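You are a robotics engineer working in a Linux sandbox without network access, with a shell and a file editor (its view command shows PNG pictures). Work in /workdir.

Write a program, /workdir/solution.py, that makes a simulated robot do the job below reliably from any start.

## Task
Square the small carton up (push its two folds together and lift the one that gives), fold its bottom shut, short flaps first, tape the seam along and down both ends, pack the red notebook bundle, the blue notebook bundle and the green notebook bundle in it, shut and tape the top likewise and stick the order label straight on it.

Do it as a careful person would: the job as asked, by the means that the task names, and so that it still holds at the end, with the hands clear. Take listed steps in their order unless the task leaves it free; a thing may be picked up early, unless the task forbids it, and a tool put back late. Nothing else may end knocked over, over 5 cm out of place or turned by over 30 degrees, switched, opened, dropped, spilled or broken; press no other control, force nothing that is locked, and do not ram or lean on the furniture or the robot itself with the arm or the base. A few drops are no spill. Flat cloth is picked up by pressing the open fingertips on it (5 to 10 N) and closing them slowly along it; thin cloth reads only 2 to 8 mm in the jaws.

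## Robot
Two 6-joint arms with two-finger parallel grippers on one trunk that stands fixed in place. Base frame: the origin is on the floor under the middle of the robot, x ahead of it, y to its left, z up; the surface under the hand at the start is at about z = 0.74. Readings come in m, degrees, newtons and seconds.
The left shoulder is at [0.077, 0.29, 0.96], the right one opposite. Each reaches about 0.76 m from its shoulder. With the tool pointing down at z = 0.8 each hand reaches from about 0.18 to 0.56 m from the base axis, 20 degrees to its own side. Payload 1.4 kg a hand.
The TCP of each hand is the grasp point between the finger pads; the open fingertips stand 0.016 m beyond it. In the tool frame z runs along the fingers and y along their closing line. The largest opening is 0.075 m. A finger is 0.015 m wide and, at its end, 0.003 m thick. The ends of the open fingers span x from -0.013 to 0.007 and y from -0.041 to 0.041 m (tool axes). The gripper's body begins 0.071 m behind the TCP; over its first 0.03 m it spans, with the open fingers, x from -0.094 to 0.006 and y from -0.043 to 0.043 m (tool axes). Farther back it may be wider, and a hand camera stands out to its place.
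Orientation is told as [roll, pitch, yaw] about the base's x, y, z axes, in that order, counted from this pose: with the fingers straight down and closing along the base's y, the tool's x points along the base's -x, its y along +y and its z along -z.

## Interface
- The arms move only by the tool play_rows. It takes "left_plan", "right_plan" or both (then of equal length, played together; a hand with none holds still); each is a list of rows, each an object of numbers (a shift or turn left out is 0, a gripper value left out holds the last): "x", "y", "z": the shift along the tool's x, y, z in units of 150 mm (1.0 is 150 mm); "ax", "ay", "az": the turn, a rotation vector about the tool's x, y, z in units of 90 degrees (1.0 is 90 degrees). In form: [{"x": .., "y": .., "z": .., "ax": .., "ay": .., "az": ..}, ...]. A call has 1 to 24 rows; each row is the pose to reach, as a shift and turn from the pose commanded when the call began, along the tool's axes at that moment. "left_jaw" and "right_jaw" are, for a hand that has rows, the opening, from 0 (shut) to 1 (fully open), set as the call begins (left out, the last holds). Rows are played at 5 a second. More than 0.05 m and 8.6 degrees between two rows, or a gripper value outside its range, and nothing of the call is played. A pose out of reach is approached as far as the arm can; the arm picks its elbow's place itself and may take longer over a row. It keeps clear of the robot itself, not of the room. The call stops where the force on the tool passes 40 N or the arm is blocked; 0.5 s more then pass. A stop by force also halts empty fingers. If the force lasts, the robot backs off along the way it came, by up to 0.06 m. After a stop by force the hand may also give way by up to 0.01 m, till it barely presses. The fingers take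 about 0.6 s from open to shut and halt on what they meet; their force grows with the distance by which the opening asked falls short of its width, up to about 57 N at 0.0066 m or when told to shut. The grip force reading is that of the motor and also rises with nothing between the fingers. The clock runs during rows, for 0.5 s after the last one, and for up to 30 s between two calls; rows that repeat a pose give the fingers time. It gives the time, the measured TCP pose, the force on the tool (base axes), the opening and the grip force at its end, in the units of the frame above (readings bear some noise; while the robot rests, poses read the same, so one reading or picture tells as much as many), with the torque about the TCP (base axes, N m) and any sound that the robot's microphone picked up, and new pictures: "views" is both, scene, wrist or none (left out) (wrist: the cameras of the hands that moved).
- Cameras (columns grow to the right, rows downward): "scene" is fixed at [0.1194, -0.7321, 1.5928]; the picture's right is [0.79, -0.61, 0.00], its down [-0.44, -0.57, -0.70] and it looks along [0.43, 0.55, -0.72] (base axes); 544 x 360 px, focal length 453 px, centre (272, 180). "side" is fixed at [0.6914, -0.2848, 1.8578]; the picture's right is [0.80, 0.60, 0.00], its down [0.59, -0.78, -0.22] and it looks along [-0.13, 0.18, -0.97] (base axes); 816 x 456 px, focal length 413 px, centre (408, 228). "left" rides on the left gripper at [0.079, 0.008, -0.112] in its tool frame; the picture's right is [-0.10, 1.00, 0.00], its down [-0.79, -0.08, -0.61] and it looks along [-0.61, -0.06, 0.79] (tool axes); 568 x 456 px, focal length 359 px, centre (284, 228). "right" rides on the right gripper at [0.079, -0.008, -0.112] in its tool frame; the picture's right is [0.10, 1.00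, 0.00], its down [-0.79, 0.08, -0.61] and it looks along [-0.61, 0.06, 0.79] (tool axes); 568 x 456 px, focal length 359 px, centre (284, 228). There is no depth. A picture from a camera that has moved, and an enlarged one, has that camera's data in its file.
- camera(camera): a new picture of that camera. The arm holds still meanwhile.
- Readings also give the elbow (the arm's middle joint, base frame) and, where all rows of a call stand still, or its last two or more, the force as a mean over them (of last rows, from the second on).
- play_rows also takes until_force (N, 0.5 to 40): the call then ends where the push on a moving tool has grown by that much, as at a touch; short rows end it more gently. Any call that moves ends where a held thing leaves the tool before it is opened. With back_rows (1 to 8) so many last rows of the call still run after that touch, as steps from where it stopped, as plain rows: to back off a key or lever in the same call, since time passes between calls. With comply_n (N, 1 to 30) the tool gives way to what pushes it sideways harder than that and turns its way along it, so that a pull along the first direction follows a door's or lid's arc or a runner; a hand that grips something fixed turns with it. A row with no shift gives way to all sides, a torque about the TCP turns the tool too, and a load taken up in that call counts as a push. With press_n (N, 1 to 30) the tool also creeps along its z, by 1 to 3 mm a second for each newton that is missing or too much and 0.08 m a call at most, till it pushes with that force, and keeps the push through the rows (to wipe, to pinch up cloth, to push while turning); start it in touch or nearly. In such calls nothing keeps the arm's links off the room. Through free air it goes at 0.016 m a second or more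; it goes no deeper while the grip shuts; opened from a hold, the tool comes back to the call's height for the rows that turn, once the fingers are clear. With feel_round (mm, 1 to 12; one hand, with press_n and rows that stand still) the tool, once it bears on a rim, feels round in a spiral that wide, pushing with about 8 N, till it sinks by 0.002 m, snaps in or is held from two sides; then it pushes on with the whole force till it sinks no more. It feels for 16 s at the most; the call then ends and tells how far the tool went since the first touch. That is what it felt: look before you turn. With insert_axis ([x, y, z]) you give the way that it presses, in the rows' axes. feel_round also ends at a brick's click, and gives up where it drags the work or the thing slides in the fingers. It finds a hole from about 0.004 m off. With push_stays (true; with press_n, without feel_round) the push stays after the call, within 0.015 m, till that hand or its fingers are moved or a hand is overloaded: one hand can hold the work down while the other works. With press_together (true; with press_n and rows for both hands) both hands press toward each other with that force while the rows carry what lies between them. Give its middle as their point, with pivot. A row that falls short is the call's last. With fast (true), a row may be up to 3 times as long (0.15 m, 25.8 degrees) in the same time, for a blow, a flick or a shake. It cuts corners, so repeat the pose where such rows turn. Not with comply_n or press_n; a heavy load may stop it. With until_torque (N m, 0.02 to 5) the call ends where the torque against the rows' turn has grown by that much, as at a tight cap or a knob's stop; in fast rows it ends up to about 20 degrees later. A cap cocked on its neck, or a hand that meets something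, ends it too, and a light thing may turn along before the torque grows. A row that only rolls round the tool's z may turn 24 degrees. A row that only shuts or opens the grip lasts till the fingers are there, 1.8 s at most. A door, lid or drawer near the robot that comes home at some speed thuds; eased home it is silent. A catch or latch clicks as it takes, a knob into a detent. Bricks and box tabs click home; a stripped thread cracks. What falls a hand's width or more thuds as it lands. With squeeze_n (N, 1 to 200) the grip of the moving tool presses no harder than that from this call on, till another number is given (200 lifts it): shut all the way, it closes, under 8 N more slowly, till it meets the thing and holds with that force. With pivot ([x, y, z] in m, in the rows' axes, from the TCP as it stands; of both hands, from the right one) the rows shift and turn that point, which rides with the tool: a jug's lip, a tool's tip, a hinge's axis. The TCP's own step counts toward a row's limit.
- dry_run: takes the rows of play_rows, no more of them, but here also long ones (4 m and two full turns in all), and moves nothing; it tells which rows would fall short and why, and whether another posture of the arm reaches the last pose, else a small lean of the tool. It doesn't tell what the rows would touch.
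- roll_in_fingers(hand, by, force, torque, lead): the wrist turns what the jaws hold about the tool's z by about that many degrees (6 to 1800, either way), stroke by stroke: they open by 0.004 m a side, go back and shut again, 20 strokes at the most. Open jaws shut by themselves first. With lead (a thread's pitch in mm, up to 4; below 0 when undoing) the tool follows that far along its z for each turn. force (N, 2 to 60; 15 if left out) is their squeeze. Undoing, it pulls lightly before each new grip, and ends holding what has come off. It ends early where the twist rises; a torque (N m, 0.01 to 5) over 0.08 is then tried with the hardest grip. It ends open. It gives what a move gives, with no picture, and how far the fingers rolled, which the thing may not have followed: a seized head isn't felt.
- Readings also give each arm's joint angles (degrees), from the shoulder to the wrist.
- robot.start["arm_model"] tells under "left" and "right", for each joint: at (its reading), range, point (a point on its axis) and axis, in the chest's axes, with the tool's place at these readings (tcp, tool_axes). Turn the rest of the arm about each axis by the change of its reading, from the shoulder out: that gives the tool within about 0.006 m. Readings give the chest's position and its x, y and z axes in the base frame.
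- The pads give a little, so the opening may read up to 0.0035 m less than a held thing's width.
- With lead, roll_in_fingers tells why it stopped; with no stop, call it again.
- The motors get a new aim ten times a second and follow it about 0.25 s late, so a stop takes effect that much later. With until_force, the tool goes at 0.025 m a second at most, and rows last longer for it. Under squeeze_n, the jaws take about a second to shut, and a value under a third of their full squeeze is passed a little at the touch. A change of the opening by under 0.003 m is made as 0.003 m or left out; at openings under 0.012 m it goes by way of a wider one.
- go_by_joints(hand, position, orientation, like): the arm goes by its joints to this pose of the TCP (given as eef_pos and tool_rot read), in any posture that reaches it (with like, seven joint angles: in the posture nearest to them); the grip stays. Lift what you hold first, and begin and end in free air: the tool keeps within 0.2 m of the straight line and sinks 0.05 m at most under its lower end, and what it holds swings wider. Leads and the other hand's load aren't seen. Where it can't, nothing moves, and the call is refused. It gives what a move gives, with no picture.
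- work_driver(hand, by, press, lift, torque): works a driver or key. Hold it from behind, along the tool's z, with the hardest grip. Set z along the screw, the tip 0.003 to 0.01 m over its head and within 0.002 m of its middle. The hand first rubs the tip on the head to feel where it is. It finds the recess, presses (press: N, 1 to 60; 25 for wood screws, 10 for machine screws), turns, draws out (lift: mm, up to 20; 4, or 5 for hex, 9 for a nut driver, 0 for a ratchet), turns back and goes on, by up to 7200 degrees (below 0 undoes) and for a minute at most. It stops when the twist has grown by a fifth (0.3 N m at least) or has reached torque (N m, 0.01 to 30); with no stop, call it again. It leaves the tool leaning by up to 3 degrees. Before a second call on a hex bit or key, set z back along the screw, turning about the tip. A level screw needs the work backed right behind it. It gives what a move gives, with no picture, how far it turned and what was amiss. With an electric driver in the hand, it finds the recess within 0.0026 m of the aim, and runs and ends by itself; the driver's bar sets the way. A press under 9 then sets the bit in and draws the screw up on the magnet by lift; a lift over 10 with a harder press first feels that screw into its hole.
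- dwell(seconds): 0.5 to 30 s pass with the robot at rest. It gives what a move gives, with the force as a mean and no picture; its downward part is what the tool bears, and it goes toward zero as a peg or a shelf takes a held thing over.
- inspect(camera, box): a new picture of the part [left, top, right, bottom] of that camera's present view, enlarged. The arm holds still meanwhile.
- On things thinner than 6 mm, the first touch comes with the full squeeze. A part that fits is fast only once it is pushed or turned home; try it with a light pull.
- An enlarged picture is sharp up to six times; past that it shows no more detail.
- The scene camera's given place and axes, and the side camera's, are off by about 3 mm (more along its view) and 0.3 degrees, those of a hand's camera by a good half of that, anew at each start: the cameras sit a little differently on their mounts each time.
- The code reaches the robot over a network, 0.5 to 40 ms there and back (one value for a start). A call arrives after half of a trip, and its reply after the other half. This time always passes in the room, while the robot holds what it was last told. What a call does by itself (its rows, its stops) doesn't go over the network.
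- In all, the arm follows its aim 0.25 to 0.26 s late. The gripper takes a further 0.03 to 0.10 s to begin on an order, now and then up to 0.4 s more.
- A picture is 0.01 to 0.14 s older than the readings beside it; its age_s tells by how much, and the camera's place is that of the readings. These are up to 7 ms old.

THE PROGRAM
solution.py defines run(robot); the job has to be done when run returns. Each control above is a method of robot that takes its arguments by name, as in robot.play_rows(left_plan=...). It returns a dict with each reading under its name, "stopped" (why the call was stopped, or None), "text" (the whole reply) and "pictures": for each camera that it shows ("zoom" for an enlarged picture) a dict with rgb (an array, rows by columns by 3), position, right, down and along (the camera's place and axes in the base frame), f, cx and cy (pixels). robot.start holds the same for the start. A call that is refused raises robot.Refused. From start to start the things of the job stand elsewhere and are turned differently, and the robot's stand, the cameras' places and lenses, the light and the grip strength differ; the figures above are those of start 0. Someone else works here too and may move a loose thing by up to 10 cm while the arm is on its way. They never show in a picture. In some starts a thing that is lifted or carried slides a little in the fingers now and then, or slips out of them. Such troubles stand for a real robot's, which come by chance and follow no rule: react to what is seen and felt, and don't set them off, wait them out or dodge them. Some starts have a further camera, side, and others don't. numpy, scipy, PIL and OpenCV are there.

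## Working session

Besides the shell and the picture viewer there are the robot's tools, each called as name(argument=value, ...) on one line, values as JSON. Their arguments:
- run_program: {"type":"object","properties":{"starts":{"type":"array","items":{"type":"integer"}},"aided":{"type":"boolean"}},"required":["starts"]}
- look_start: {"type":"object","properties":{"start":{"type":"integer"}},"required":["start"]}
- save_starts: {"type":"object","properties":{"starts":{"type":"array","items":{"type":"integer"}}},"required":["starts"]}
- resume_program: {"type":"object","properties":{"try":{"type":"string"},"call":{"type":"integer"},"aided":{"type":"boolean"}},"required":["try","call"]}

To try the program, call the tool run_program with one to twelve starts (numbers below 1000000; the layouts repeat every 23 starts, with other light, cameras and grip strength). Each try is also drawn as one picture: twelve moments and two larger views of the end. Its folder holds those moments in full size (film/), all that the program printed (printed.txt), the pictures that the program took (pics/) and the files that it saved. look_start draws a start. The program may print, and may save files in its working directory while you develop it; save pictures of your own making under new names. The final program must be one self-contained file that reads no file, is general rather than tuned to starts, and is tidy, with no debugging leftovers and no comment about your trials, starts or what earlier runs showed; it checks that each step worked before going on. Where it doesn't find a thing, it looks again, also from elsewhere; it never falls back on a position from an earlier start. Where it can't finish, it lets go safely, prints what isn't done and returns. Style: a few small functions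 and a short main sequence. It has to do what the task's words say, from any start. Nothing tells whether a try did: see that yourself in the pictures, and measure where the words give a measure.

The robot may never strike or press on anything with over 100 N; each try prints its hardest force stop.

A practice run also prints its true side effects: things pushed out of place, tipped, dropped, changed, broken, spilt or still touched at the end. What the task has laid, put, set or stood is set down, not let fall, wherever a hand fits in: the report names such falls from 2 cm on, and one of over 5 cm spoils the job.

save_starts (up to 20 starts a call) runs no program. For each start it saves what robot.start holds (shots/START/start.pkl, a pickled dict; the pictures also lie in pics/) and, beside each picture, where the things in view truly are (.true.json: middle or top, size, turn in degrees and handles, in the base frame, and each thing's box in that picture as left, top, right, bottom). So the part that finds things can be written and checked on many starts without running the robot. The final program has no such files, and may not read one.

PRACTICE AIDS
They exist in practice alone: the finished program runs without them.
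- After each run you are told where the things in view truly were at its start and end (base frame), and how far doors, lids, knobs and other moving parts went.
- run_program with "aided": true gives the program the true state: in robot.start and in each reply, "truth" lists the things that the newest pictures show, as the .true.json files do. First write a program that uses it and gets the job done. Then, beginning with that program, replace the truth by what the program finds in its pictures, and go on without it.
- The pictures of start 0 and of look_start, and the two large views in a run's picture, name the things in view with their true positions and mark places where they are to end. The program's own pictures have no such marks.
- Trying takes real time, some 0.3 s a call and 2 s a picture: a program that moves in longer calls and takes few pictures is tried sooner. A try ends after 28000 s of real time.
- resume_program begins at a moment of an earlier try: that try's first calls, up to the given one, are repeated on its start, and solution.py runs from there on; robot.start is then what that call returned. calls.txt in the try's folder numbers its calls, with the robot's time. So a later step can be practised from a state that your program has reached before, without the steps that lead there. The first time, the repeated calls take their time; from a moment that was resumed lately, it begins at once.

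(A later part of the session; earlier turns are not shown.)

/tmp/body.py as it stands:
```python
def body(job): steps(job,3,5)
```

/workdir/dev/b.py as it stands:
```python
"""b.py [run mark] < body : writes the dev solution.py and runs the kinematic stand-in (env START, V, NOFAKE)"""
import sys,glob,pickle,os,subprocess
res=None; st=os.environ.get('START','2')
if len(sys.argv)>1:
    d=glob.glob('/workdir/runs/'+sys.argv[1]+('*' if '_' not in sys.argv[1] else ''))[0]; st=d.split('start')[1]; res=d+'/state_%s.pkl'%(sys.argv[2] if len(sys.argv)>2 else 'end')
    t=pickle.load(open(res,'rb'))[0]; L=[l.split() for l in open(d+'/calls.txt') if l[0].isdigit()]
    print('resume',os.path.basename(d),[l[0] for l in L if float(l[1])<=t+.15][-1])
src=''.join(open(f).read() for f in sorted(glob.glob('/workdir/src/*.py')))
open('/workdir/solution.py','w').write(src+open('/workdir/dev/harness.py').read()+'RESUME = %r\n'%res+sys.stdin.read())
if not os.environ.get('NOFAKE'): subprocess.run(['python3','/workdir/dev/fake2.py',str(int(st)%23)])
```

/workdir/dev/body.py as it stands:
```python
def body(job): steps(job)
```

```bash
cd /workdir && cat src/5_stage.py src/6_carton.py
```

```text
# ---------------------------------------------------------------- picking and placing

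WORK_ROOM = 0.125


def clearance(job, points, ignore=None):
    """How far points keep from the robot's stand and from the things beside the carton."""
    things = [(Pose(ZERO), ROBOT_STAND), (job.label, FEEDER), (job.gun, GUN_HANDLE), (job.gun, GUN_ROLL)]
    things += [(place, BUNDLE) for colour, place in job.bundles.items() if colour != ignore]
    return min(outside(place.local(points), corners).min() for place, corners in things)


def awkwardness(job, name, aim):
    """How far an aim is out of reach or too near to things, in millimetres or degrees."""
    arm = job.hands[name]
    points = np.vstack([outline(part) for part in arm_parts(arm, arm.posture(aim), 0)[:-2]])
    return int(arm.strain(aim) + 500 * max(0, 0.04 - clearance(job, points)))


def pick(job, name, aim, opening, widths, still_there, squeeze=200):
    """Comes down on a thing, if it is still there, and grips it; widths: the least and the most that it can measure."""
    hands = job.hands
    hands.swing(name, aim.shifted(0.12 * Z), **{name + "_jaw": opening})
    hands.go(**{name: aim.shifted(0.05 * Z)})
    hands.settle(name)
    if still_there(job.eyes.take(name)):
        hands.go(**{name: aim})
        hands.settle(name)
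        if hands[name].now.p[2] - aim.p[2] < 0.012 and widths[0] < hands.grip(name, 0, squeeze_n=squeeze) < widths[1]:
            return
    log('missed', hands[name].width)
    raise Slipped(f"the {name} hand missed")


def let_go(job, name, opening=WIDE):
    """Opens a hand and lifts it clear."""
    arm = job.hands[name]
    arm.carry()
    job.hands.grip(name, opening, squeeze_n=200)
    job.hands.go(**{name: arm.aim.pushing(ZERO).shifted(np.clip(TABLE + 0.3 - arm.aim.p[2], 0, 0.12) * Z)})


def set_down(job, name, aim, opening=WIDE):
    """Lowers what a hand holds till it stands, and lets go of it."""
    hands = job.hands
    hands.go(**{name: aim.shifted(0.012 * Z)})
    hands.settle(name)
    hands[name].carry()
    hands.go(**{name: aim.shifted(-0.002 * Z)}, step=0.005, wait=1)
    let_go(job, name, opening)


def despite_slips(job, colour, action):
    """Takes a bundle and does an action with it; begins anew where it is missed or slips out of the fingers."""
    near = job.bundles[colour].p
    for _ in range(6):
        with suppress(Slipped):
            take_bundle(job, colour, near)
            return action(job, colour)
        log('slipped')
        near = job.hands.left.now.p
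        let_go(job, "left", 0.07)
    raise Failed(f"the {colour} bundle could not be held")


def bundle_grip(bundle, lean=10):
    return bundle @ Pose(np.array([-0.012, 0, -0.010]), pointing(0, -lean)) @ Pose(FINGERTIP)


def take_bundle(job, colour, near):
    """Grips a bundle across its top, the way round that suits the arm."""
    def still_there(view):
        place, sureness = fit_bundle(view, colour)
        return sureness > 0.4 and norm(place.p - bundle.p) < 0.012

    arm, bundle = job.hands.left, find_bundle(job, colour, near)
    aim = min((bundle_grip(bundle @ Pose(ZERO, rot(Z, turn))) for turn in (0, 180)),
              key=lambda aim: arm.strain(aim) + 0.02 * abs(arm.posture(aim)[5]))
    pick(job, "left", aim, 0.07, (0.0375, 0.0495), still_there)
    arm.carry(3.5, 0.035 * Z)


def free_place(job, colour):
    """A place for a bundle that is well on the table, out of the way and easy to reach."""
    def crowding(place):
        points, reach = place.at(outline(BUNDLE)), norm((place.p - job.hands.left.points[0])[:2])
        on_top = min(place.p[0] - job.near_edge, job.left_edge - place.p[1])
        margins = (3 * (on_top - 0.035), 0.44 - points[:, 1].max(), points[:, 1].min() - WORK_ROOM + 0.02,
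                   0.5 - reach, reach - 0.24, clearance(job, points, colour) - 0.015)
        return np.exp(-100 * np.array(margins)).sum()

    places = block(np.arange(0.3, 0.56, 0.015), np.arange(0.13, 0.4, 0.015), (0, -20, -45, -85))
    return min((on_table(*place, BUNDLE_HEIGHT) for place in places), key=crowding)


def move_bundle(job, colour):
    place = free_place(job, colour)
    job.hands.go(left=[job.hands.left.aim.shifted(0.12 * Z), bundle_grip(place).shifted(0.12 * Z)])
    set_down(job, "left", bundle_grip(place), 0.07)
    job.bundles[colour] = place


def make_room(job):
    """Stands the bundles clear of where the carton is made up."""
    for colour in sorted(job.bundles, key=lambda colour: -job.bundles[colour].p[1]):
        if job.bundles[colour].at(BUNDLE)[:, 1].min() < WORK_ROOM:
            despite_slips(job, colour, move_bundle)


# ---------------------------------------------------------------- handling the tape gun

def gun_grip(back=0.195, lean=20, turn=0, depth=0.017):
    """The fingertips' aim on the gun's handle, that far back from its roller."""
    return Pose(np.array([-back, 0.0435, 0]), pointing(0, -lean) @ rot(Z, turn)) @ Pose(depth * Z)


def tail_grips(gun):
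    """Aims across the rear half of the handle, whichever side of the gun is up."""
    tail = max((gun @ Pose(GUN_TAIL, rot(X, turn)) for turn in (0, 90, 180, 270)), key=lambda tail: tail.R[2, 2])
    return [tail @ Pose(ZERO, rot(X, roll) @ pointing(0, -lean) @ rot(Z, turn)) @ Pose(0.014 * Z)
            for roll, lean, turn in product((0, 15, -15), (0, 20, -20, 35, -30), (0, 180))]


def hindrance(job, aim):
    """How far the right hand at an aim is out of reach or into the table, the gun or the carton, in millimetres."""
    points = aim.at(np.vstack([outline(part) for part in hand_parts(0)[2:]]) - FINGERTIP)
    things = [(job.gun, GUN_ROLL), (job.gun, GUN_HANDLE)] + ([(job.lid, UNDER_LID)] if job.carton else [])
    room = min(points[:, 2].min() - TABLE, *(outside(place.local(points), corners).min() for place, corners in things))
    return int(job.hands.right.strain(aim) + 1000 * max(0, 0.012 - room))


def gun_stand(job):
    """Where the gun is out of the way and can be gripped the way round that taping needs."""
    handle = np.array([max(0.28, job.near_edge - 0.04), -0.69, 0])
    yaw = heading(handle - job.hands.right.points[0]) + 78
    return on_table(*handle[:2], yaw, GUN_HEIGHT) @ Pose(-GUN_HANDLE.mean(0))


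@contextmanager
def minding_gun(job):
    """Where the gun is missed or slips out of the fingers, notes where to look for it and takes the hand away."""
    try:
        yield
    except Slipped:
        log('slipped')
        job.gun = Pose(job.hands.right.reading.p - GUN_MIDDLE)
        let_go(job, "right")


def take_gun(job, aim, squeeze=200):
    def still_there(view):
        log('handle', overlap([view], [view.shows(GUN)], [draw_gun(view, job.gun)]))
        return overlap([view], [view.shows(GUN)], [draw_gun(view, job.gun)]) > 0.3

    pick(job, "right", aim, WIDE, (0.015, 0.038), still_there, squeeze)
    job.hands.right.carry(4.0, FINGERTIP + aim.local(job.gun.at(GUN_MIDDLE)))


def carry_gun(job, grip, goal):
    take_gun(job, job.gun @ grip)
    job.hands.go(right=[(gun @ grip).shifted(0.035 * Z) for gun in (job.gun, goal)])
    set_down(job, "right", goal @ grip)
    job.gun = goal


def right_gun(job, aim):
    """Lifts the gun loosely by the end of its handle till it hangs, and lays it down on its plate."""
    hands, arm = job.hands, job.hands.right
    goal = work_place(job, 0.39, -0.55, 54).shifted(GUN_HEIGHT * Z) @ Pose(-GUN_MIDDLE)
    _, across, through = aim.R[:, 1] @ job.gun.R
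    outward = unit((aim.p - arm.points[0]) * (X + Y))

    def held(ahead, height, lean, roll):
        return goal @ Pose(GUN_TAIL + [ahead, 0, height], rot(X, -roll) @ pointing(0, -lean) @ rot(Z, 180 * (across < through)))

    take_gun(job, aim, squeeze=10)
    arm.carry(4.0, tip=Pose(ZERO))
    hanging = Pose(np.r_[(arm.points[0] + 0.42 * outward)[:2], TABLE + 0.32], axes(0.3 * outward - Z, np.cross(Z, aim.R[:, 1])))
    hands.go(right=[arm.aim.shifted(0.2 * Z), hanging], step=0.015)
    hands.swing("right", held(0.14, 0.29, -15, 18))
    hands.go(right=held(0.14, 0.27, 35, 12))
    hands.go(right=[held(0.07, 0.19, 35, 3), held(0, 0.004, 10, 50 * through ** 2)], step=0.012)
    let_go(job, "right")
    job.gun = goal


def drag_gun(job):
    """With the fingertips on its roll, pulls the gun toward the free part of the table; from its edge, it tips over."""
    hands = job.hands
    top = np.r_[job.gun.at(GUN_HUB)[:2], job.gun.at(GUN_ROLL)[:, 2].max() + 0.005]
    way, axle = work_place(job, 0.35, -0.5).p - top, job.gun.R[:, 2]
    way = unit((axle * (axle @ way) if abs(axle[2]) < 0.5 else way) * (X + Y))
    aim = min((Pose(top, pointing(0, -lean, heading(top - hands.right.points[0])) @ rot(Z, turn))
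               for lean in (20, 35, 50, 65) for turn in (0, 80, -80)), key=partial(hindrance, job))
    log('drag', hindrance(job, aim))
    hands.swing("right", aim.shifted(0.08 * Z + 0.03 * way), right_jaw=0.01)
    hands.go(right=aim.shifted(0.02 * Z))
    hands.settle("right")
    hands.go(right=[aim, aim.pushing(-5 * Z), aim.shifted(0.12 * way).pushing(3 * way - 5 * Z), aim.shifted(0.12 * way + 0.1 * Z)], step=0.012)
    job.gun = job.gun.shifted(0.12 * way)


def move_gun(job, goal):
    """Takes the gun to the goal, from wherever it lies or has fallen."""
    grips = [gun_grip(*way) for way in ((0.203, 24), (0.2, 35), (0.22, 38), (0.25, 38), (0.19, 20, 180))]
    for _ in range(8):
        gun = find_gun(job, job.gun.at(GUN_MIDDLE))
        if norm(gun.at(GUN_HANDLE) - goal.at(GUN_HANDLE)).max() < 0.025:
            return
        grip = min(grips, key=lambda grip: max(8, hindrance(job, gun @ grip), job.hands.right.strain(goal @ grip)))
        by_tail = min(tail_grips(gun), key=partial(hindrance, job))
        log('hindrance', hindrance(job, gun @ grip), hindrance(job, by_tail))
        with minding_gun(job):
            if gun.R[2, 2] > 0.98 and abs(wrap(gun.yaw - goal.yaw)) < 65 and hindrance(job, gun @ grip) < 20:
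                carry_gun(job, grip, goal)
            elif hindrance(job, by_tail) < 8:
                right_gun(job, by_tail)
            else:
                drag_gun(job)
    raise Failed("the tape gun could not be put in its place")


# ---------------------------------------------------------------- making up the carton

LYING = rot(Y, -90)
OPEN, SPRUNG, SHUT = (0, 0, 0, 0), (50, 90, 50, 90), (90, 90, 90, 90)
Stance = namedtuple("Stance", "upper lower lying", defaults=(False,))


def view_from_side(job, name, target, aside):
    """A hand's view of a target from its own side."""
    place = np.array([0.27 if name == "left" else 0.24, min(target[1] + SIDE[name] * aside, 0.2), 1.17])
    return job.eyes.look(name, place, target)


def carton_views(job, middle, aside=0.3):
    return [view_from_side(job, name, middle, aside) for name in SIDE] + job.eyes.enlarged(middle, 0.26)


def fit_carton(views, guess, stance):
    """The carton's place and skew, near the guess; and how sure that is."""
    def middle(x, y, yaw, skew):
        return on_table(x, y, yaw) @ (Pose(HALF_WIDTH * cos(skew) * Z, LYING) if stance.lying else
                                      Pose((HALF_HEIGHT + FLAP * cos(stance.lower)) * Z))

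    def shape(*values):
        return middle(*values).at(carton_plates(values[3], stance.upper, stance.lower))

    guesses = [*guess.p[:2], guess.yaw, 0] + block(*[(-0.08, -0.04, 0, 0.04, 0.08)] * 2, (-15, 0, 15), (0,))
    masks = [ndimage.binary_fill_holes(view.shows(CARD)) for view in views]
    values, sureness = fit_shape(views, masks, shape, guesses, (0.01, 0.01, 4, 4))
    for _ in range(2 if stance.upper == OPEN else 0):
        filled = [mask | (view.covered([middle(*values).at(MOUTH)]) > 0) for view, mask in zip(views, masks)]
        values, sureness = fit_shape(views, filled, shape, [values], (0.004, 0.004, 2, 2))
    return values, sureness


def find_carton(job, guess, *stances):
    """Finds the carton in one of these stances, or as it last stood. False if it is in none of them."""
    for aside in (0.3, 0.22):
        job.views = carton_views(job, guess.p + 0.09 * Z, aside)
        fits = [(*fit_carton(job.views, guess, stance), stance) for stance in stances or [job.stance]]
        values, sureness, stance = max(fits, key=lambda fit: fit[1])
        guess = on_table(*values[:3])
        if sureness > 0.8:
            job.carton, job.skew, job.stance = guess, values[3], stance
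            return True
    return False


def expect_carton(job, guess, *stances):
    if not find_carton(job, guess, *stances):
        raise Failed("the carton does not stand as it should")


def squeezing(left, right, force, down=0.0):
    """Aims with which the two fingertips push toward each other."""
    line = unit(right.p - left.p)
    return left.pushing(force * line - down * Z), right.pushing(-force * line - down * Z)


def span(hands):
    return norm(hands.left.now.p - hands.right.now.p)


def touch_folds(job, left, right, force, gap=0.004):
    """Brings both hands down on the table beside the flat carton and squeezes it.

    The gap between the right hand's fingers sets how high its leading fingertip meets the fold.
    """
    hands, along = job.hands, job.flat.R[:, 1]
    hands.swing("left", left.shifted(0.13 * Z), left_jaw=0)
    hands.swing("right", right.shifted(0.13 * Z), right_jaw=gap)
    hands.go(left.shifted(0.02 * Z), right.shifted(0.02 * Z))
    left, right = (aim.shifted(-0.003 * Z).pushing(-1.5 * Z) for aim in (left, right))
    hands.both([(left, right), (left.shifted(-0.015 * along), right.shifted(0.03 * along))], step=0.006)
    left, right = Pose(hands.left.now.p, left.R), Pose(hands.right.now.p, right.R)
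    hands.go(*squeezing(left, right, force, down=1))
    return left, right


def leave_folds(job, left, right):
    job.hands.both([(left.shifted([0, 0.015, up]), right.shifted([0, -0.015, up])) for up in (0, 0.13)])


def find_flat(job):
    for aside in (0.3, 0.22):
        place, sureness = fit_flat(carton_views(job, job.flat.p, aside))
        job.flat = on_table(*place)
        if sureness > SURE:
            return job.flat
    raise Failed("the flat carton is not to be seen")


def slide_flat(job, goal):
    """Slides the flat carton to the goal by its two folded edges."""
    def easiest(name, x):
        aims = [Pose(job.flat.at([x, SIDE[name] * 0.207, 0]), pointing(-SIDE[name] * roll, pitch, job.flat.yaw / 2 + yaw))
                for roll, yaw, pitch in product((30, 20), (0, 20, -20), (0, -15, -30))]
        return min(((awkwardness(job, name, aim), aim) for aim in aims), key=lambda choice: choice[0])

    choices = min(([easiest(name, x) for name in SIDE] for x in (-0.02, -0.09)), key=lambda pair: pair[0][0] + pair[1][0])
    left, right = touch_folds(job, choices[0][1], choices[1][1], 4)
    log('slide', span(job.hands), [c[0] for c in choices])
    left = goal @ Pose(job.flat.local(left.p), pointing(-30))
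    right = goal @ Pose(job.flat.local(right.p), pointing(30))
    job.hands.go(*squeezing(left, right, 4), step=0.012)
    log('slid', span(job.hands))
    leave_folds(job, left, right)
    job.flat = goal


def open_up(job, gap):
    """Pushes the folds together and lifts the one that gives.

    Tells how much farther apart the fingertips are than the folds; nothing if the carton stayed flat.
    """
    hands, flat = job.hands, job.flat
    left, right = touch_folds(job, flat @ Pose(np.array([-0.015, 0.207, 0]), pointing(-32, 0, 15)),
                              flat @ Pose(np.array([-0.015, -0.213, 0]), pointing(45, 0, -20)), 6, gap)
    shut = span(hands)
    for force, lift in ((8, 0.035), (12, 0.035), (16, 0.04), (12, 0.08)):
        hands.go(*squeezing(left, right.shifted(flat.R @ [0, 3.3 * lift ** 2, lift]), force), step=0.006)
        log(force, span(hands) - shut)
    if 0.008 < shut - span(hands) < 0.04:
        return shut - 0.382
    hands.go(*squeezing(left, right, 5), step=0.01)
    leave_folds(job, left, right)


def bend_past_square(job, place, slack):
    """Goes on pushing the folds together, on the way to that place, so that the carton springs back to square."""
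    hands, height = job.hands, job.hands.left.aim.p[2] - TABLE

    def opened(where, angle, force, lift=0.0, roll=52):
        tipped = where @ Pose(np.array([-0.015, -0.11, height + lift]), rot(X, 0.75 * max(0, angle - 100)))
        left, right = tipped.at([(0, 0.22, 0), (0, -0.16 * cos(angle), 0.16 * sin(angle))])
        return squeezing(Pose(left, where.R @ pointing(-roll, 0, 15)),
                         Pose(right + slack * unit(right - left), where.R @ pointing(45, 0, -20)), force)

    start = job.flat @ Pose(0.08 * Y)
    hands.both([opened(start, 45, 8, roll=32), opened(start.toward(place, 0.3), 65, 5, 0.008, roll=32),
                opened(place, 85, 3, 0.008), opened(place, 100, 2)], step=0.012)
    hands.both([opened(place, 120, 2), opened(place, 135, 2), opened(place, 135, 5)], step=0.01, wait=15)
    log('135')
    hands.both([opened(place, 120, 2), opened(place, 100, 1), opened(place, 85, 0)], step=0.01)
    log('85')
    hands.go(*(arm.aim @ Pose(-0.04 * Z) for arm in (hands.left, hands.right)), step=0.01)
    hands.go(hands.left.aim.shifted([0, 0.03, 0.2]), hands.right.aim.shifted([0, -0.03, 0.06]))


def roll_carton(job, edge, goal, axle, turn, pitches):
    """Holds the end walls between two fingertips and tips the carton about an edge, which goes to the goal meanwhile.

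    axle: where the fingertips hold it, from the edge; pitches: those of the hands at the start and at the end.
    """
    hands = job.hands

    def held(t, force, gap=0.004, lift=0.0, down=0.0):
        base = edge.toward(goal, min(1, t / 0.7))
        middle = base @ Pose(rot(Y, turn * t) @ axle + lift * Z)
        pitch = np.interp(t, (0, 0.72), pitches)
        return squeezing(Pose(middle.at((HALF_LENGTH + gap) * Y), pointing(-35, pitch, base.yaw)),
                         Pose(middle.at((-HALF_LENGTH - gap) * Y), pointing(35, pitch, min(base.yaw, 10))), force, down)

    for name, aim in zip(SIDE, held(0, 0, 0.07, 0.25 - axle[2])):
        hands.swing(name, aim, **{name + "_jaw": 0})
    hands.both([held(0, 0, 0.06, 0.04), held(0, 0, 0.025)])
    hands.settle(*SIDE)
    hands.both([held(0, 0), held(0, 5)], step=0.008)
    log('axle', span(hands))
    hands.both([held(t, 5, lift=0.01 + 0.02 * t) for t in np.linspace(0.05, 0.72, 8)], step=0.012)
    log('65')
    hands.both([held(t, 5, down=2) for t in np.linspace(0.72, 1, 6)], step=0.012)
    log('90')
    hands.both([held(1, 0), held(1, 0, 0.03)], step=0.008)
    hands.both([held(1, 0, 0.06, 0.03), held(1, 0, 0.07, 0.25 - (rot(Y, turn) @ axle)[2])])


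def carry_by_flaps(job, goal):
    """Takes the carton by its two short flaps and sets it down square at the goal."""
    hands, height = job.hands, job.lid.p[2] - TABLE + 0.05

    def held(place, lift, skew=0.0):
        return [place @ Pose(np.array([0, side * (HALF_LENGTH - 0.004), height + lift]), pointing(0, -38, skew))
                for side in SIDE.values()]

    for name, aim in zip(SIDE, held(job.carton, 0.06, job.skew)):
        hands.swing(name, aim, **{name + "_jaw": 0.06})
    hands.go(*held(job.carton, 0, job.skew), step=0.015)
    hands.settle(*SIDE)
    hands.go(*held(job.carton, 0, job.skew), left_jaw=0, right_jaw=0, wait=3)
    log('flaps', hands.left.width, hands.right.width)
    hands.both([held(job.carton, 0.012), held(goal, 0.012)], step=0.015)
    hands.settle(*SIDE)
    hands.go(*held(goal, -0.002), step=0.005)
    log('down')
    hands.go(*held(goal, -0.002), left_jaw=0.04, right_jaw=0.04, wait=2)
    hands.go(*held(goal, 0.06))
    expect_carton(job, goal)


def work_place(job, x, y, yaw=0.0, inset=0.095):
    """A place in front of the robot, moved ahead if it is less than the inset from the table's edge."""
    return on_table(max(x, job.near_edge + inset), y, yaw)


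def turn_carton(job, goal):
    """Slides the carton to the goal, with its end walls between two fingertips."""
    hands, start = job.hands, job.carton

    def held(t, force=0.0, gap=0.004, rise=0.0):
        place = start.toward(goal, t).shifted((job.lid.p[2] - TABLE - 0.028 + rise) * Z)
        return squeezing(place @ Pose((HALF_LENGTH + gap) * Y, pointing(-32, -18)),
                         place @ Pose(-(HALF_LENGTH + gap) * Y, pointing(29, -22 - 0.6 * place.yaw)), force)

    for name, aim in zip(SIDE, held(0, 0, 0.04, 0.11)):
        hands.swing(name, aim, **{name + "_jaw": 0})
    hands.go(*held(0, 0, 0.025))
    hands.settle(*SIDE)
    hands.both([held(0)] + [held(t, 5 if job.bundles else 10) for t in np.linspace(0, 1, 9)], step=0.01)
    log('turned')
    hands.both([held(1), held(1, 0, 0.025), held(1, 0, 0.04, 0.11)], step=0.015)
    expect_carton(job, goal)


def move_carton(job, goal):
    for _ in range(3):
        if job.carton.steps_to(goal, 0.025, 6) < 1:
            return
        turn_carton(job, goal)
    if job.carton.steps_to(goal, 0.05, 12) > 1:
        raise Failed("the carton would not slide")


def square_up(job):
    place = work_place(job, 0.385, -0.22, inset=0.05)
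    if job.flat.p[1] > place.p[1] - 0.03:
        move_gun(job, gun_stand(job))
    for _ in range(4):
        if find_flat(job).steps_to(place, 0.03, 8) < 1:
            break
        slide_flat(job, place)
    else:
        raise Failed("the flat carton would not slide")
    move_gun(job, gun_stand(job))
    mark('slid')
    open_flat(job)


def open_flat(job):
    place = work_place(job, 0.43, -0.24)
    for gap in (0.008, 0.005, 0.009, 0.0065, 0):
        find_flat(job)
        slack = open_up(job, gap)
        if slack is not None:
            bend_past_square(job, place, slack)
            if find_carton(job, place, Stance(OPEN, 0, lying=True)):
                return
    raise Failed("the carton would not open")


def tip_over(job, stance, place, edges, axle, pitches):
    """Tips the carton into that stance at that place; edges: how far ahead of its middle it turns, before and after."""
    for _ in range(3):
        roll_carton(job, job.carton @ Pose(edges[0] * X), place @ Pose(edges[1] * X), np.array(axle), 90 * np.sign(edges[0]), pitches)
        expect_carton(job, place, stance, job.stance)
        if job.stance == stance:
            return
    raise Failed("the carton would not tip over")


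def lay_within_reach(job):
    """Where the lying carton has got to a place at which the hands cannot tip it, carries it back."""
    place = work_place(job, 0.43, -0.22)
    if job.carton.steps_to(place, 0.045, 20) > 1:
        roll_carton(job, job.carton, place, 0.11 * Z, 0, (-20, -20))
        expect_carton(job, place)


def stand_upside_down(job):
    lay_within_reach(job)
    tip_over(job, Stance(OPEN, 0), work_place(job, 0.385, -0.12), (HALF_HEIGHT + FLAP, -HALF_WIDTH), (-0.17, 0, 0.092), (-68, 4))
    carry_by_flaps(job, work_place(job, 0.38, -0.05))
```

View /workdir/runs/093_start206/film.png

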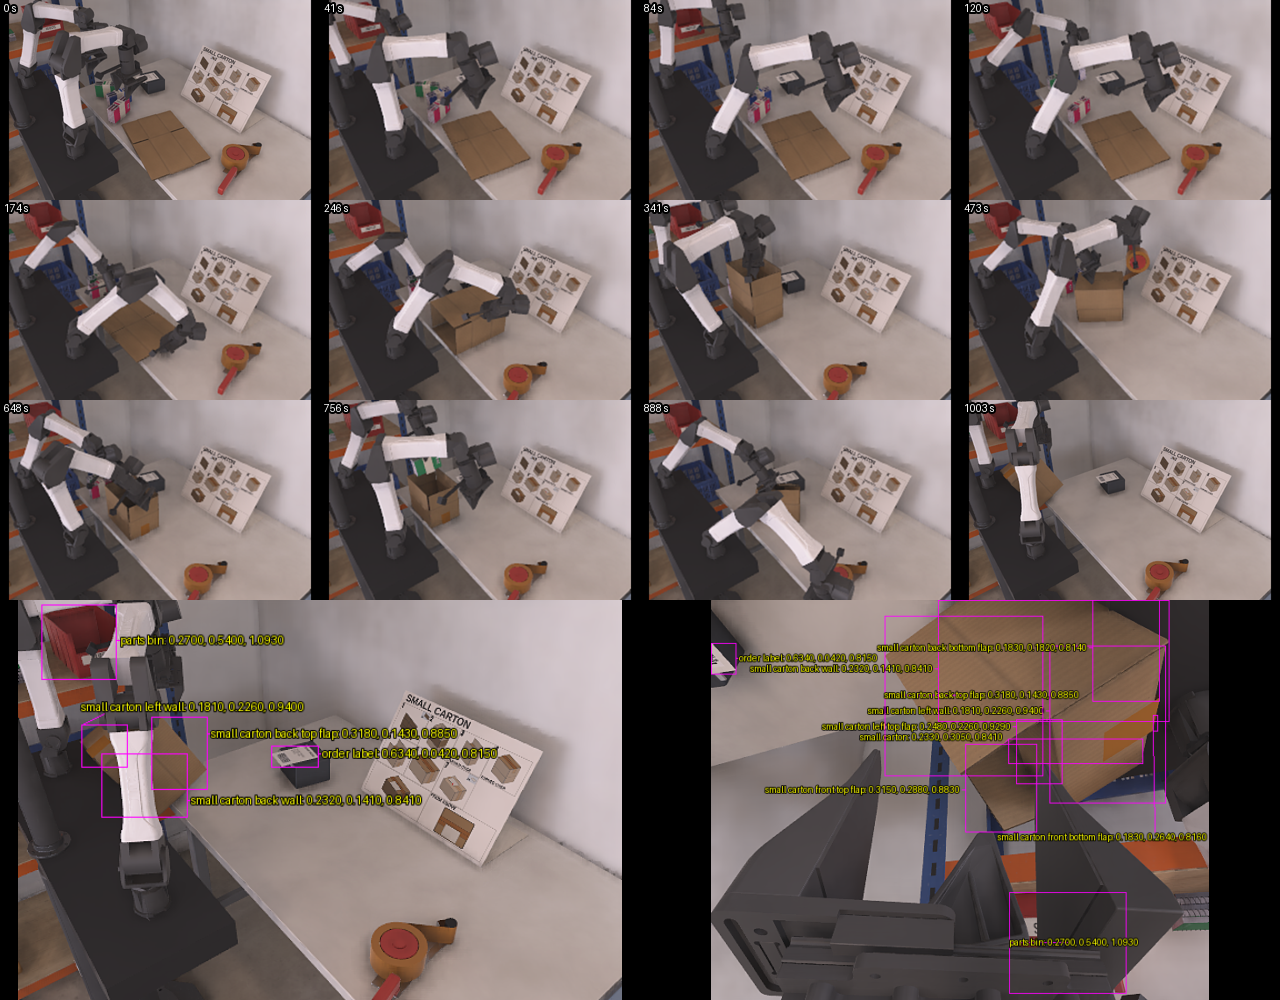

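```bash
cd /workdir && cat src/7_shut.py src/9_pack.py
```

```text
# ---------------------------------------------------------------- shutting the flaps

SHORT_HINGE, LONG_HINGE = 0.107, 0.08


def from_end(side, tilt, twist=0):
    """The axes of a hand that reaches in over an end of the carton, with its jaws closing across the seam."""
    return rot(Y, twist) @ axes(-cos(tilt) * Z - side * sin(tilt) * Y, side * Y)


def on_flap(hinge, outward, angle, R, force, reach=0.06):
    """The aim that pushes on the outside of a flap, which is folded in by that angle."""
    face, to_tip = sin(angle) * Z + cos(angle) * outward, cos(angle) * Z - sin(angle) * outward
    return Pose(hinge + reach * to_tip + 0.005 * face, R, -force * face)


def fold_short_flaps(job, lid, fold):
    def folded(angle, force):
        return [lid @ on_flap(side * SHORT_HINGE * Y - 0.004 * Z, side * Y, angle, from_end(side, 45), force)
                for side in SIDE.values()]

    for name, aim in zip(SIDE, folded(-40, 0)):
        job.hands.swing(name, aim.shifted(0.05 * Z), **{name + "_jaw": 0})
    job.hands.go(*folded(-20, 0), step=0.015)
    job.hands.settle(*SIDE)
    job.hands.both([folded(0, 0)] + [folded(angle, 3) for angle in np.linspace(10, fold, 8)], step=0.01)
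    log('short')
    job.hands.go(*(aim.shifted(0.1 * Z) for aim in folded(80, 0)))


def straddling(lid, twist, opening, inward, beside=0.008, height=0.0, force=0.0, tilt=55):
    """The aims at which each hand has one finger on a short flap and the other behind the back flap."""
    finger = np.array([0.078 - beside, 0, height]) + rot(Y, twist) @ X * opening / 2
    return [lid @ Pose(finger + side * (SHORT_HINGE - inward) * Y, from_end(side, tilt, twist), -force * Z) for side in SIDE.values()]


def pinching(lid, twist, opening, inward, force):
    """The aim at which the right hand has the back flap's end between its fingers."""
    return straddling(lid, twist, opening, inward, height=0.003, force=force, tilt=78)[1]


def trap_short_flaps(job, lid):
    """Holds the short flaps down and tips the back flap over them; the right hand keeps it there."""
    hands = job.hands
    hands.go(*straddling(lid, -25, WIDE, 0.045, 0.03, 0.085, tilt=45), left_jaw=WIDE, right_jaw=WIDE, wait=1)
    hands.both([straddling(lid, -25, WIDE, 0.04, 0.02, 0.05), straddling(lid, -25, WIDE, 0.045, 0.02, -0.003, 4),
                straddling(lid, -35, WIDE, 0.045, 0.014, 0, 6)], step=0.012)
    log('down')
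    for twist, opening, inward in ((-40, 0.05, 0.04), (-50, 0.03, 0.035), (-55, 0.01, 0.03)):
        hands.go(*straddling(lid, twist, opening, inward, force=7), step=0.005, left_jaw=opening, right_jaw=opening, wait=1)
    log('trap')
    hands.go(right=pinching(lid, -55, 0.01, 0.02, 4))
    log('tilt')
    hands.go(right=pinching(lid, -55, 0.004, 0.02, 4), right_jaw=0, wait=1)
    log('pinch', hands.right.width)
    hands.go(left=straddling(lid, -52, 0.03, 0.03, 0.014, force=2)[0], left_jaw=0.03, wait=1)
    log('open')
    hands.go(left=straddling(lid, -52, 0.03, 0.028, 0.034, 0.008)[0], step=0.012)
    log('up')
    hands.go(straddling(lid, -52, 0.03, -0.04, 0.034, 0.008)[0], hands.right.aim.pushing(lid.R @ [0, -1.5, -4]), step=0.015)
    log('out')


def fold_long_flaps(job, lid):
    """While the right hand holds the back flap, the left one presses the front flap down; then the back flap follows."""
    hands = job.hands

    def front(x, z, ahead=0.0, down=0.0, y=-0.01):
        return (lid @ Pose(np.array([x, y, z]), from_end(1, 30, -35), ahead * X - down * Z),
                pinching(lid, -55, 0.004, 0.02, 0).pushing(-ahead * lid.R[:, 0]))

    def back(angle, force=0.0, y=-0.04):
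        return lid @ on_flap(LONG_HINGE * X + y * Y, X, angle, from_end(-1, 52), force, np.interp(angle, (50, 90), (0.068, 0.055)))

    hands.both([front(0, 0.1, y=0.16), front(-0.115, 0.11), front(-0.115, 0.065)], left_jaw=0)
    log('before')
    hands.both([front(-0.07, 0.067, 2), front(-0.035, 0.065, 3, 2), front(-0.005, 0.048, 2.5, 3),
                front(-0.008, 0.025, 1, 4, 0.01), front(-0.025, 0, 0, 10, 0.03)], step=0.01)
    log('front')
    hands.go(right=pinching(lid, -50, 0.03, 0.02, 2), right_jaw=0.03, wait=1)
    hands.go(right=pinching(lid, -45, 0.03, -0.04, 0), step=0.015)
    log('out')
    hands.go(right=[back(0, y=-0.14), back(0)], right_jaw=0)
    hands.go(right=[back(angle, 4) for angle in (20, 35, 50, 65, 78)] + [back(90, 10)], step=0.008, wait=15)
    log('shut')
    hands.both([(front(-0.03, 0.04, y=0.03)[0], back(65)), (front(-0.06, 0.07, y=0.03)[0], back(30))])
    hands.go(hands.left.aim.shifted(0.06 * Z), hands.right.aim.shifted(0.06 * Z))


def shut_flaps(job):
    """Folds the upper flaps, the short ones first. The long ones spring half way back till they are taped."""
    for _ in range(2):
        fold_short_flaps(job, job.lid, 93 if job.stance.lower else 112)
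        trap_short_flaps(job, job.lid)
        fold_long_flaps(job, job.lid)
        expect_carton(job, job.carton, *(job.stance._replace(upper=flaps) for flaps in (SPRUNG, (0, 50, 0, 50))))
        if job.stance.upper == SPRUNG:
            return
    raise Failed("the flaps would not stay folded")


# ---------------------------------------------------------------- packing

def stand_upright(job):
    """Tips the carton toward the robot, twice."""
    tip_over(job, Stance(SHUT, 0, lying=True), work_place(job, 0.44, -0.2), (-HALF_WIDTH, HALF_HEIGHT + FLAP), (0.126, 0, 0.144), (0, -55))
    lay_within_reach(job)
    tip_over(job, Stance(OPEN, 90), work_place(job, 0.40, -0.16), (-HALF_HEIGHT, HALF_WIDTH), (0.093, 0, 0.097), (0, -55))
    carry_by_flaps(job, work_place(job, 0.37, -0.035, inset=0.05))


def pack_bundles(job):
    rest(job, "right")
    for colour, slot in zip(BUNDLE_COLOURS, (-0.052, 0.002, 0.056)):
        despite_slips(job, colour, partial(pack, slot=slot))
    expect_carton(job, job.carton)


def pack(job, colour, slot):
    """Stands a bundle across the carton, that far from its middle."""
    hands = job.hands

    def inside(along, lift):
        return bundle_grip(job.carton @ Pose(np.array([0, along, BUNDLE_HEIGHT + 0.008 + lift])))

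    hands.go(left=hands.left.aim.shifted(0.22 * Z))
    hands.swing("left", inside(0.03, 0.215))
    hands.settle("left")
    hands.go(left=[inside(0.03, 0.14), inside(slot, 0.11)], step=0.015)
    hands.settle("left")
    set_down(job, "left", inside(slot, 0), 0.052)
    for along, lift in ((0.03, 0.17), (-0.01, 0.2)):
        hands.go(left=inside(along, lift))
        view = job.eyes.take("left")
        patches = blobs(view, view.shows(BUNDLE_COLOURS[colour]), BUNDLE_HEIGHT + 0.008)
        if np.any(norm(patches - job.carton.at(slot * Y)[:2]) < 0.05):
            del job.bundles[colour]
            return
    raise Failed(f"the {colour} bundle is not in the carton")


# ---------------------------------------------------------------- labelling

LABEL_SPOT = Pose(np.array([0.034, 0, 0.003]), rot(Z, -90))


def labelling_place(job):
    """Where the carton is clear of the hand that takes the label."""
    return work_place(job, 0.41, min(-0.25, job.label.at([-0.16, -0.1, 0])[1] - 0.18), 10)


def label_grip(label, tilt=22):
    """The aim that has the label's near end between an upper and a lower finger."""
    return label @ Pose(-0.042 * X, axes(cos(tilt) * X - sin(tilt) * Z, Y))


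def label_on_feeder(job):
    place, sureness = fit_label(job.eyes.take("left"))
    log('feeder', sureness, norm(place.p - job.label.p))
    return sureness > 0.6 and norm(place.p - job.label.p) < 0.03


def pinch_label(hands, label):
    """Grips the end of the label that stands out; backs off while the feeder's lip is between the fingers too."""
    hands.go(left=label_grip(label @ Pose(-0.04 * X)), step=0.015)
    hands.settle("left")
    for back in np.arange(0, 0.03, 0.006):
        hands.go(left=label_grip(label @ Pose(-back * X)), step=0.015)
        hands.settle("left")
        if hands.grip("left", 0) < 0.002:
            return
        log('lip', hands.left.width)
        hands.grip("left", 0.02)


def take_label(job):
    hands = job.hands
    for deeper in (0, 0.004, 0.008, 0.012):
        label = find_label(job, job.label.p)
        above = label_grip(label @ Pose(0.16 * Z - 0.04 * X))
        hands.swing("left", above, left_jaw=0.035)
        if label_on_feeder(job):
            pinch_label(hands, label @ Pose(deeper * X))
            hands.go(left=hands.left.aim.shifted(label.R @ [-0.02, 0, 0.03]), step=0.006)
            hands.go(left=above, step=0.012)
            if not label_on_feeder(job):
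                return
    raise Failed("the order label does not come off its feeder")


def on_label(spot, along, force=0.0, height=0.004):
    return spot @ Pose(np.array([along, 0, height]), rot(Z, 90) @ from_end(-1, 25), -force * Z)


def dabs(spot, places):
    return [on_label(spot, along, force, height) for along in places
            for force, height in ((0, 0.015), (0, 0.002), (7, 0.002), (7, 0.002), (0, 0.004), (0, 0.015))]


def stick_label(job, spot):
    """Lays the label on from its free end, holds it down with the right hand, lets go of it and presses it on."""
    hands = job.hands

    def laid(angle):
        return label_grip(spot @ Pose(0.097 * np.array([1 - cos(angle), 0, sin(angle)])))

    hands.swing("left", laid(38).shifted(0.05 * Z))
    hands.go(left=laid(38).shifted(0.015 * Z))
    hands.settle("left")
    hands.go(left=[laid(angle) for angle in (38, 28, 18, 7)], step=0.005)
    hands.swing("right", on_label(spot, 0.045, 0, 0.06), right_jaw=0.04)
    hands.go(right=dabs(spot, (0.045, 0.028))[:-2], step=0.008)
    hands.grip("left", 0.012)
    hands.go(left=laid(7).shifted(spot.R @ [-0.05, 0, 0.005]), step=0.004)
    hands.go(left=laid(7).shifted(spot.R @ [-0.14, 0, 0.08]))
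    hands.go(right=[on_label(spot, 0.028, 0, 0.015)] + dabs(spot, (0.014, 0, -0.014, -0.028, -0.04, -0.052, 0.038, 0.052)), step=0.008)
    hands.go(right=on_label(spot, 0.06, 0, 0.08))
    log('rubbed', tr('order label'))


def label_seen(job, spot):
    """Whether one of the last views shows a pale oblong that lies straight at the spot."""
    guesses = [*spot.p[:2], spot.yaw] + block(*[np.linspace(-0.03, 0.03, 11)] * 2, (-8, 0, 8))
    fits = [climb(partial(contrast, view, -abs(view.tint), across_rim(LABEL, (0.002, 0.005)), height=spot.p[2] - TABLE),
                  guesses, (0.003, 0.003, 2)) for view in job.views]
    log('labelled', [(round(wrap(place[2] - spot.yaw)), round(float(sureness), 2)) for place, sureness in fits])
    return any(sureness > 0.5 and abs(wrap(place[2] - spot.yaw)) < 5 for place, sureness in fits)


def label_carton(job):
    rest(job, "right")
    take_label(job)
    stick_label(job, job.lid @ LABEL_SPOT)
    expect_carton(job, job.carton)
    if not label_seen(job, job.lid @ LABEL_SPOT):
        raise Failed("the order label is not straight on the carton")


# ---------------------------------------------------------------- the job

def put_gun_back(job):
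    rest(job, "left")
    move_gun(job, job.gun_home)
    rest(job, "right")


def let_go_safely(job):
    """Lowers what a hand still carries till it bears on something, and takes both hands away."""
    for name in SIDE:
        arm = job.hands[name]
        with suppress(Failed, job.hands.robot.Refused):
            if arm.weight:
                job.hands.go(**{name: Pose(np.r_[arm.aim.p[:2], TABLE + 0.01], arm.aim.R)}, step=0.005, until_force=10)
        with suppress(Failed, job.hands.robot.Refused):
            let_go(job, name)


STEPS = ((survey, "finding the things"), (make_room, "making room"), (square_up, "squaring the carton up"),
         (stand_upside_down, "standing it on its head"), (shut_flaps, "folding its bottom"), (tape_bottom, "taping its bottom"),
         (stand_upright, "standing it upright"), (pack_bundles, "packing the bundles"), (shut_flaps, "folding its top"),
         (tape_top, "taping its top"), (label_carton, "labelling it"), (put_gun_back, "putting the tape gun back"))


def run(robot):
    job = Job(robot)
    for done, (step, _) in enumerate(STEPS):
        try:
            step(job)
        except (Failed, robot.Refused) as trouble:
            let_go_safely(job)
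            print(f"Stopped: {trouble}. Not done: {', '.join(what for _, what in STEPS[done:])}.")
            return
    print("The carton is packed, taped and labelled.")
```

```bash
cd /workdir && cp solution.py dev/final_093.py && cat src/8_tape.py; cat dev/sum.sh; python3 dev/b.py < dev/body.py | tail -3
```

```text
# ---------------------------------------------------------------- taping

END = HALF_LENGTH + ROLLER
TAPE_HALF_WIDTH = 0.024
TAPING_GRIP = gun_grip(0.19, 20, 180)


def taping_place(job):
    """Where the right hand can roll the gun along the whole seam, clear of the label feeder."""
    place = work_place(job, 0.47, -0.125, 52)
    return place.shifted(1.3 * min(0, place.local(job.label.at(FEEDER))[:, 0].min() - 0.1) * Y)


def rolling(lid, along, height, lean, ahead=0.0, down=0.0):
    """The aim that has the gun's roller in line with the seam and its handle leaning ahead."""
    gun = axes(-X, -cos(lean) * Z - sin(lean) * Y)
    return lid @ Pose(np.array([0, along, height]), gun @ TAPING_GRIP.R, ahead * Y - down * Z)


def astride_seam(lid, down, height=0.006):
    """The aim at which the left hand has one finger on each long flap."""
    return lid @ Pose(np.array([0, 0.03, height]), from_end(1, 32), -down * Z)


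def beside_seam(lid, down, height=0.004):
    return lid @ Pose(np.array([0.06, 0.05, height]), pointing(-55, -35, -82), -down * Z)


def bring_gun(job, lid):
    """Takes the gun to the far end of the seam. The left hand's camera shows how far it has turned in the fingers."""
    hands, arm = job.hands, job.hands.right
    take_gun(job, job.gun @ TAPING_GRIP)
    arm.carry(arm.weight, arm.weight_at, Pose(FINGERTIP + TAPING_GRIP.local(GUN_ROLLER)))
    hands.go(right=gun_way(job, lid) + [rolling(lid, -END - 0.02, 0.012, 2)])
    view = job.eyes.take("left")
    view.clear[:] = True
    places = np.arange(-0.04, 0.04, 0.001)
    edges = band_edges(view, arm.now.p + 0.008 * Z + np.outer(places, lid.R[:, 0]), lid.R[:, 0], np.arange(0.002, 0.012, 0.002))
    gunrep('pic %.0f %.2f' % (1e3 * places[np.argmax(edges)], edges.max()), lid)
    if edges.max() > 0.2:
        droop = places[np.argmax(edges)] / (lid.R[:, 0] @ arm.now.R @ np.cross(Y, arm.tip.p))
        arm.carry(arm.weight, arm.weight_at, Pose(ZERO, rot(Y, np.degrees(droop))) @ arm.tip)
    hands.go(right=rolling(lid, -END - 0.02, -0.06, 2))
    hands.settle("right")


def band_edges(view, middles, across, margins):
    """By how much a band as wide as the tape, at each of these middles, is more strongly coloured than what is beside it."""
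    inner, outer = (view.sample(abs(view.tint), middles[:, None] + np.outer(np.outer((-1, 1), TAPE_HALF_WIDTH + side * margins), across))
                    for side in (-1, 1))
    return np.nan_to_num(inner - outer).mean(1)


def gun_way(job, lid):
    """Aims for the roller that keep the gun low over the table, from its stand till it is upright by the carton."""
    def turned(yaw, pitch):
        middle = work_place(job, 0.43, lid.p[1] - 0.38, yaw, inset=0.07)
        return middle @ Pose((0.065 + 0.12 * sin(pitch)) * Z, rot(Y, pitch)) @ Pose(-GUN_MIDDLE)

    guns = job.gun.shifted(0.035 * Z), turned(70, 0), turned(110, 22), turned(170, 58), turned(lid.yaw + 165, 90)
    beside = rolling(lid @ Pose(-0.1 * X), -END - 0.035, TABLE + 0.06 - lid.p[2], 8)
    return [gun @ Pose(GUN_ROLLER, TAPING_GRIP.R) for gun in guns] + [beside]


def lay_gun_down(job, lid):
    hands = job.hands
    hands.go(right=[rolling(lid, END + 0.05, 0.04, 15), rolling(lid, 0.05, 0.05, 10), rolling(lid @ Pose(-0.1 * X), -END - 0.035, 0.04, 8)]
             + gun_way(job, lid)[::-1])
    hands.right.carry(hands.right.weight, hands.right.weight_at)
    set_down(job, "right", job.gun @ TAPING_GRIP)


def hold_flaps_down(job):
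    """Presses the long flaps down with the left hand. Tells where its camera then sees the lid."""
    lid = job.lid.shifted(0.002 * Z)
    job.hands.swing("left", astride_seam(lid, 0, 0.085), left_jaw=0.066)
    job.hands.settle("left")
    job.hands.go(left=[astride_seam(lid, 0, 0.045), astride_seam(lid, 5, 0.015), astride_seam(lid, 17)], step=0.01)
    seam, sureness = fit_seam(job.eyes.take("left"), lid)
    log('seam %.2f' % sureness, 1e3 * lid.local(seam.p)[0], seam.yaw - lid.yaw, true_lid(lid))
    return seam if sureness > 0.4 else lid


def fit_seam(view, lid):
    """The lid, by the dark gap between its flaps; and how sure that is."""
    def seam(aside, turn):
        return lid @ Pose(aside * X, rot(Z, turn))

    def score(guesses):
        places = np.array([(*place.p[:2], place.yaw) for place in starmap(seam, guesses)])
        return contrast(view, view.light, gap, places, lid.p[2] - TABLE)

    gap = np.array([[(beside, y, 0), (0, y, 0)] for y in np.arange(-0.06, 0.1, 0.01) for beside in (-0.005, 0.005)])
    values, sureness = climb(score, block(np.arange(-0.025, 0.025, 0.001), np.arange(-8, 8, 0.5)), (0.0005, 0.25))
    return Sighting(seam(*values), sureness)


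def roll_on_end(job, lid, side, heights, lean, against):
    """Rolls tape along an end wall against the left hand, and follows the wall where it gives way. Tells where the lid then is.

    against: how far off the seam to aim at first, as the arm yields sideways and upward to its own push.
    """
    hands, holding = job.hands, job.hands.left.aim
    for height in heights:
        hands.go(holding.pushing(holding.push + 2.5 * side * lid.R[:, 1]),
                 rolling(lid @ Pose(against), side * END, height, lean, -5.5 * side), step=0.008)
        gunrep('wall', lid)
        across, along, up = lid.local(hands.right.now.p)
        if up > 0:
            break
        against = against - 0.4 * across * X - 0.8 * (up - height) * Z
        lid = lid @ Pose(side * np.clip(side * along - END, -0.012, 0) * Y)
    hands.go(holding, rolling(lid, side * END, heights[-1], lean), step=0.008)
    return lid


def haul(hands, aim):
    """Takes the roller through the air, against the pull of the tape."""
    hands.go(right=aim, step=0.008)
    hands.go(right=aim.shifted(aim.p - hands.right.now.p), step=0.008)


def tape_first_end(job, lid):
    """Rolls tape up the far end and onto the seam. Tells where the lid then is."""
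    hands = job.hands
    lid = roll_on_end(job, lid, -1, (-0.058, -0.038, -0.019), 2, -0.009 * X - 0.004 * Z)
    for along in (-0.102, -0.094, -0.086):
        hands.go(right=rolling(lid, -END, -0.008, 2))
        haul(hands, rolling(lid, -END, 0.017, 5))
        haul(hands, rolling(lid, along, 0.015, 8))
        gunrep('over', lid)
        hands.go(right=[rolling(lid, along, 0.008, 8), rolling(lid @ Pose(0.002 * X), along, 0.01, 8, 0.7, 7)], step=0.008)
        gunrep('land', lid)
        if lid.local(hands.right.now.p)[2] > -0.003:
            hands.go(right=rolling(lid @ Pose(-0.003 * X), -0.06, ROLLER, 2, 1.5, 7), step=0.008)
            gunrep('top', lid)
            return lid
    raise Failed("the tape gun does not get over the carton's edge")


def roll_along_seam(hands, lid):
    """Rolls tape along the seam, and steers against what the roller strays. Tells at what height it felt the lid."""
    against, heights = -0.002 * lid.R[:, 0], []
    for along, lean in ((-0.02, 7), (0.02, 13), (0.05, 22), (0.074, 32), (0.094, 39)):
        aim = rolling(lid, along, ROLLER, lean, 0.6, 7.2)
        hands.go(right=aim.shifted(against), step=0.01)
        gunrep('mid', lid)
        stray = hands.right.now.p - aim.p
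        against = against - 0.5 * stray * (X + Y)
        heights.append(stray[2])
    return lid.shifted(np.median(heights) * Z)


def tape_seam_and_second_end(job, lid):
    """Steadies the carton beside the seam, rolls on along it and down the near end, and cuts the tape."""
    hands = job.hands
    hands.go(left=[astride_seam(lid, 0), astride_seam(lid, 0, 0.03)])
    hands.go(left=beside_seam(lid, 0, 0.03), left_jaw=0)
    hands.go(left=[beside_seam(lid, 0), beside_seam(lid, 16)], step=0.01)
    lid = roll_along_seam(hands, lid)
    hands.go(right=[rolling(lid, 0.105, ROLLER, 42), rolling(lid, END + 0.008, 0.012, 46)], step=0.006)
    haul(hands, rolling(lid, END + 0.003, -0.02, 46))
    gunrep('edge', lid)
    lid = roll_on_end(job, lid, 1, (-0.02, -0.033, -0.046, -0.058), 46, -0.011 * X - 0.008 * Z)
    aside = lid @ Pose(0.03 * X)
    hands.go(right=[rolling(lid, END + 0.02, -0.068, 32), rolling(aside, END + 0.09, -0.068, 15)], step=0.01)
    gunrep('cut', lid)
    hands.go(left=[beside_seam(lid, 0), beside_seam(lid, 0, 0.03), beside_seam(lid @ Pose(0.045 * X), 0, 0.04)])
    return lid


def tape_seen(job):
    """Whether a band of stronger colour shows all along the seam and down both ends."""
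    def band(view, middle, normal):
        card, left, right, more_card = view.sample(abs(view.tint), job.lid.at(middle + np.outer((-0.055, -0.008, 0.008, 0.055), X)))
        facing = unit(job.lid.local(view.pose.p) - middle) @ normal > 0.25
        return np.nan_to_num(min(left, right) - (card + more_card) / 2) * facing

    views = job.views + [view_from_side(job, name, job.lid.at(side * HALF_LENGTH * Y - 0.04 * Z), 0.27) for name, side in SIDE.items()]
    spots = [(along * Y, Z) for along in np.linspace(-0.1, 0.1, 11)]
    spots += [(HALF_LENGTH * end - depth * Z, end) for end in (-Y, Y) for depth in (0.012, 0.026, 0.04)]
    log('tape', (100 * np.array([max(band(view, *spot) for view in views) for spot in spots])).astype(int), job.hands.heard)
    return all(any(band(view, *spot) > 0.07 for view in views) for spot in spots)


def tape(job, afterward):
    """Tapes the upper seam, and turns the carton to where it is needed afterward."""
    for _ in range(4):
        move_carton(job, taping_place(job))
        mark('turned%d' % job.stance.lower)
        move_gun(job, gun_stand(job))
        lid = hold_flaps_down(job)
        with minding_gun(job):
            bring_gun(job, lid)
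            lid = tape_seam_and_second_end(job, tape_first_end(job, lid))
            lay_gun_down(job, lid)
        job.hands.go(left=[job.hands.left.aim.pushing(ZERO).shifted(up * Z) for up in (0, 0.04)] + [astride_seam(lid, 0, 0.095)])
        with suppress(Failed):
            move_gun(job, gun_stand(job))
        expect_carton(job, job.carton, job.stance._replace(upper=SHUT), job.stance._replace(upper=SPRUNG))
        if job.stance.upper == SHUT:
            move_carton(job, afterward)
            if tape_seen(job):
                return
    raise Failed("the tape does not hold")


def tape_bottom(job):
    tape(job, work_place(job, 0.37, -0.16))


def tape_top(job):
    tape(job, labelling_place(job))
#!/bin/bash
# sum.sh runnumber [extra regex]: notes of each start
for d in /workdir/runs/$1_*; do echo "## ${d##*start} $(grep '^==' $d/log.txt | tail -1 | cut -c4-)"; grep -E "^tape|NOTE|slipped|missed|FAILED${2:+|$2}" $d/log.txt | grep -v 'heard snap' | sed -E 's/(rip,? ?)+//g; s/ (kbf|lw|lbf)=.*//; s/ None.*//; s/  +/ /g' | cut -c1-${W:-170} | awk '{k=$3 $4 $5 $6} k!=p{print} {p=k}'; done
fake 2 t=13 FAILED AttributeError("'NoView' object has no attribute 'covered'") ['steps', 'survey'] 822
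```

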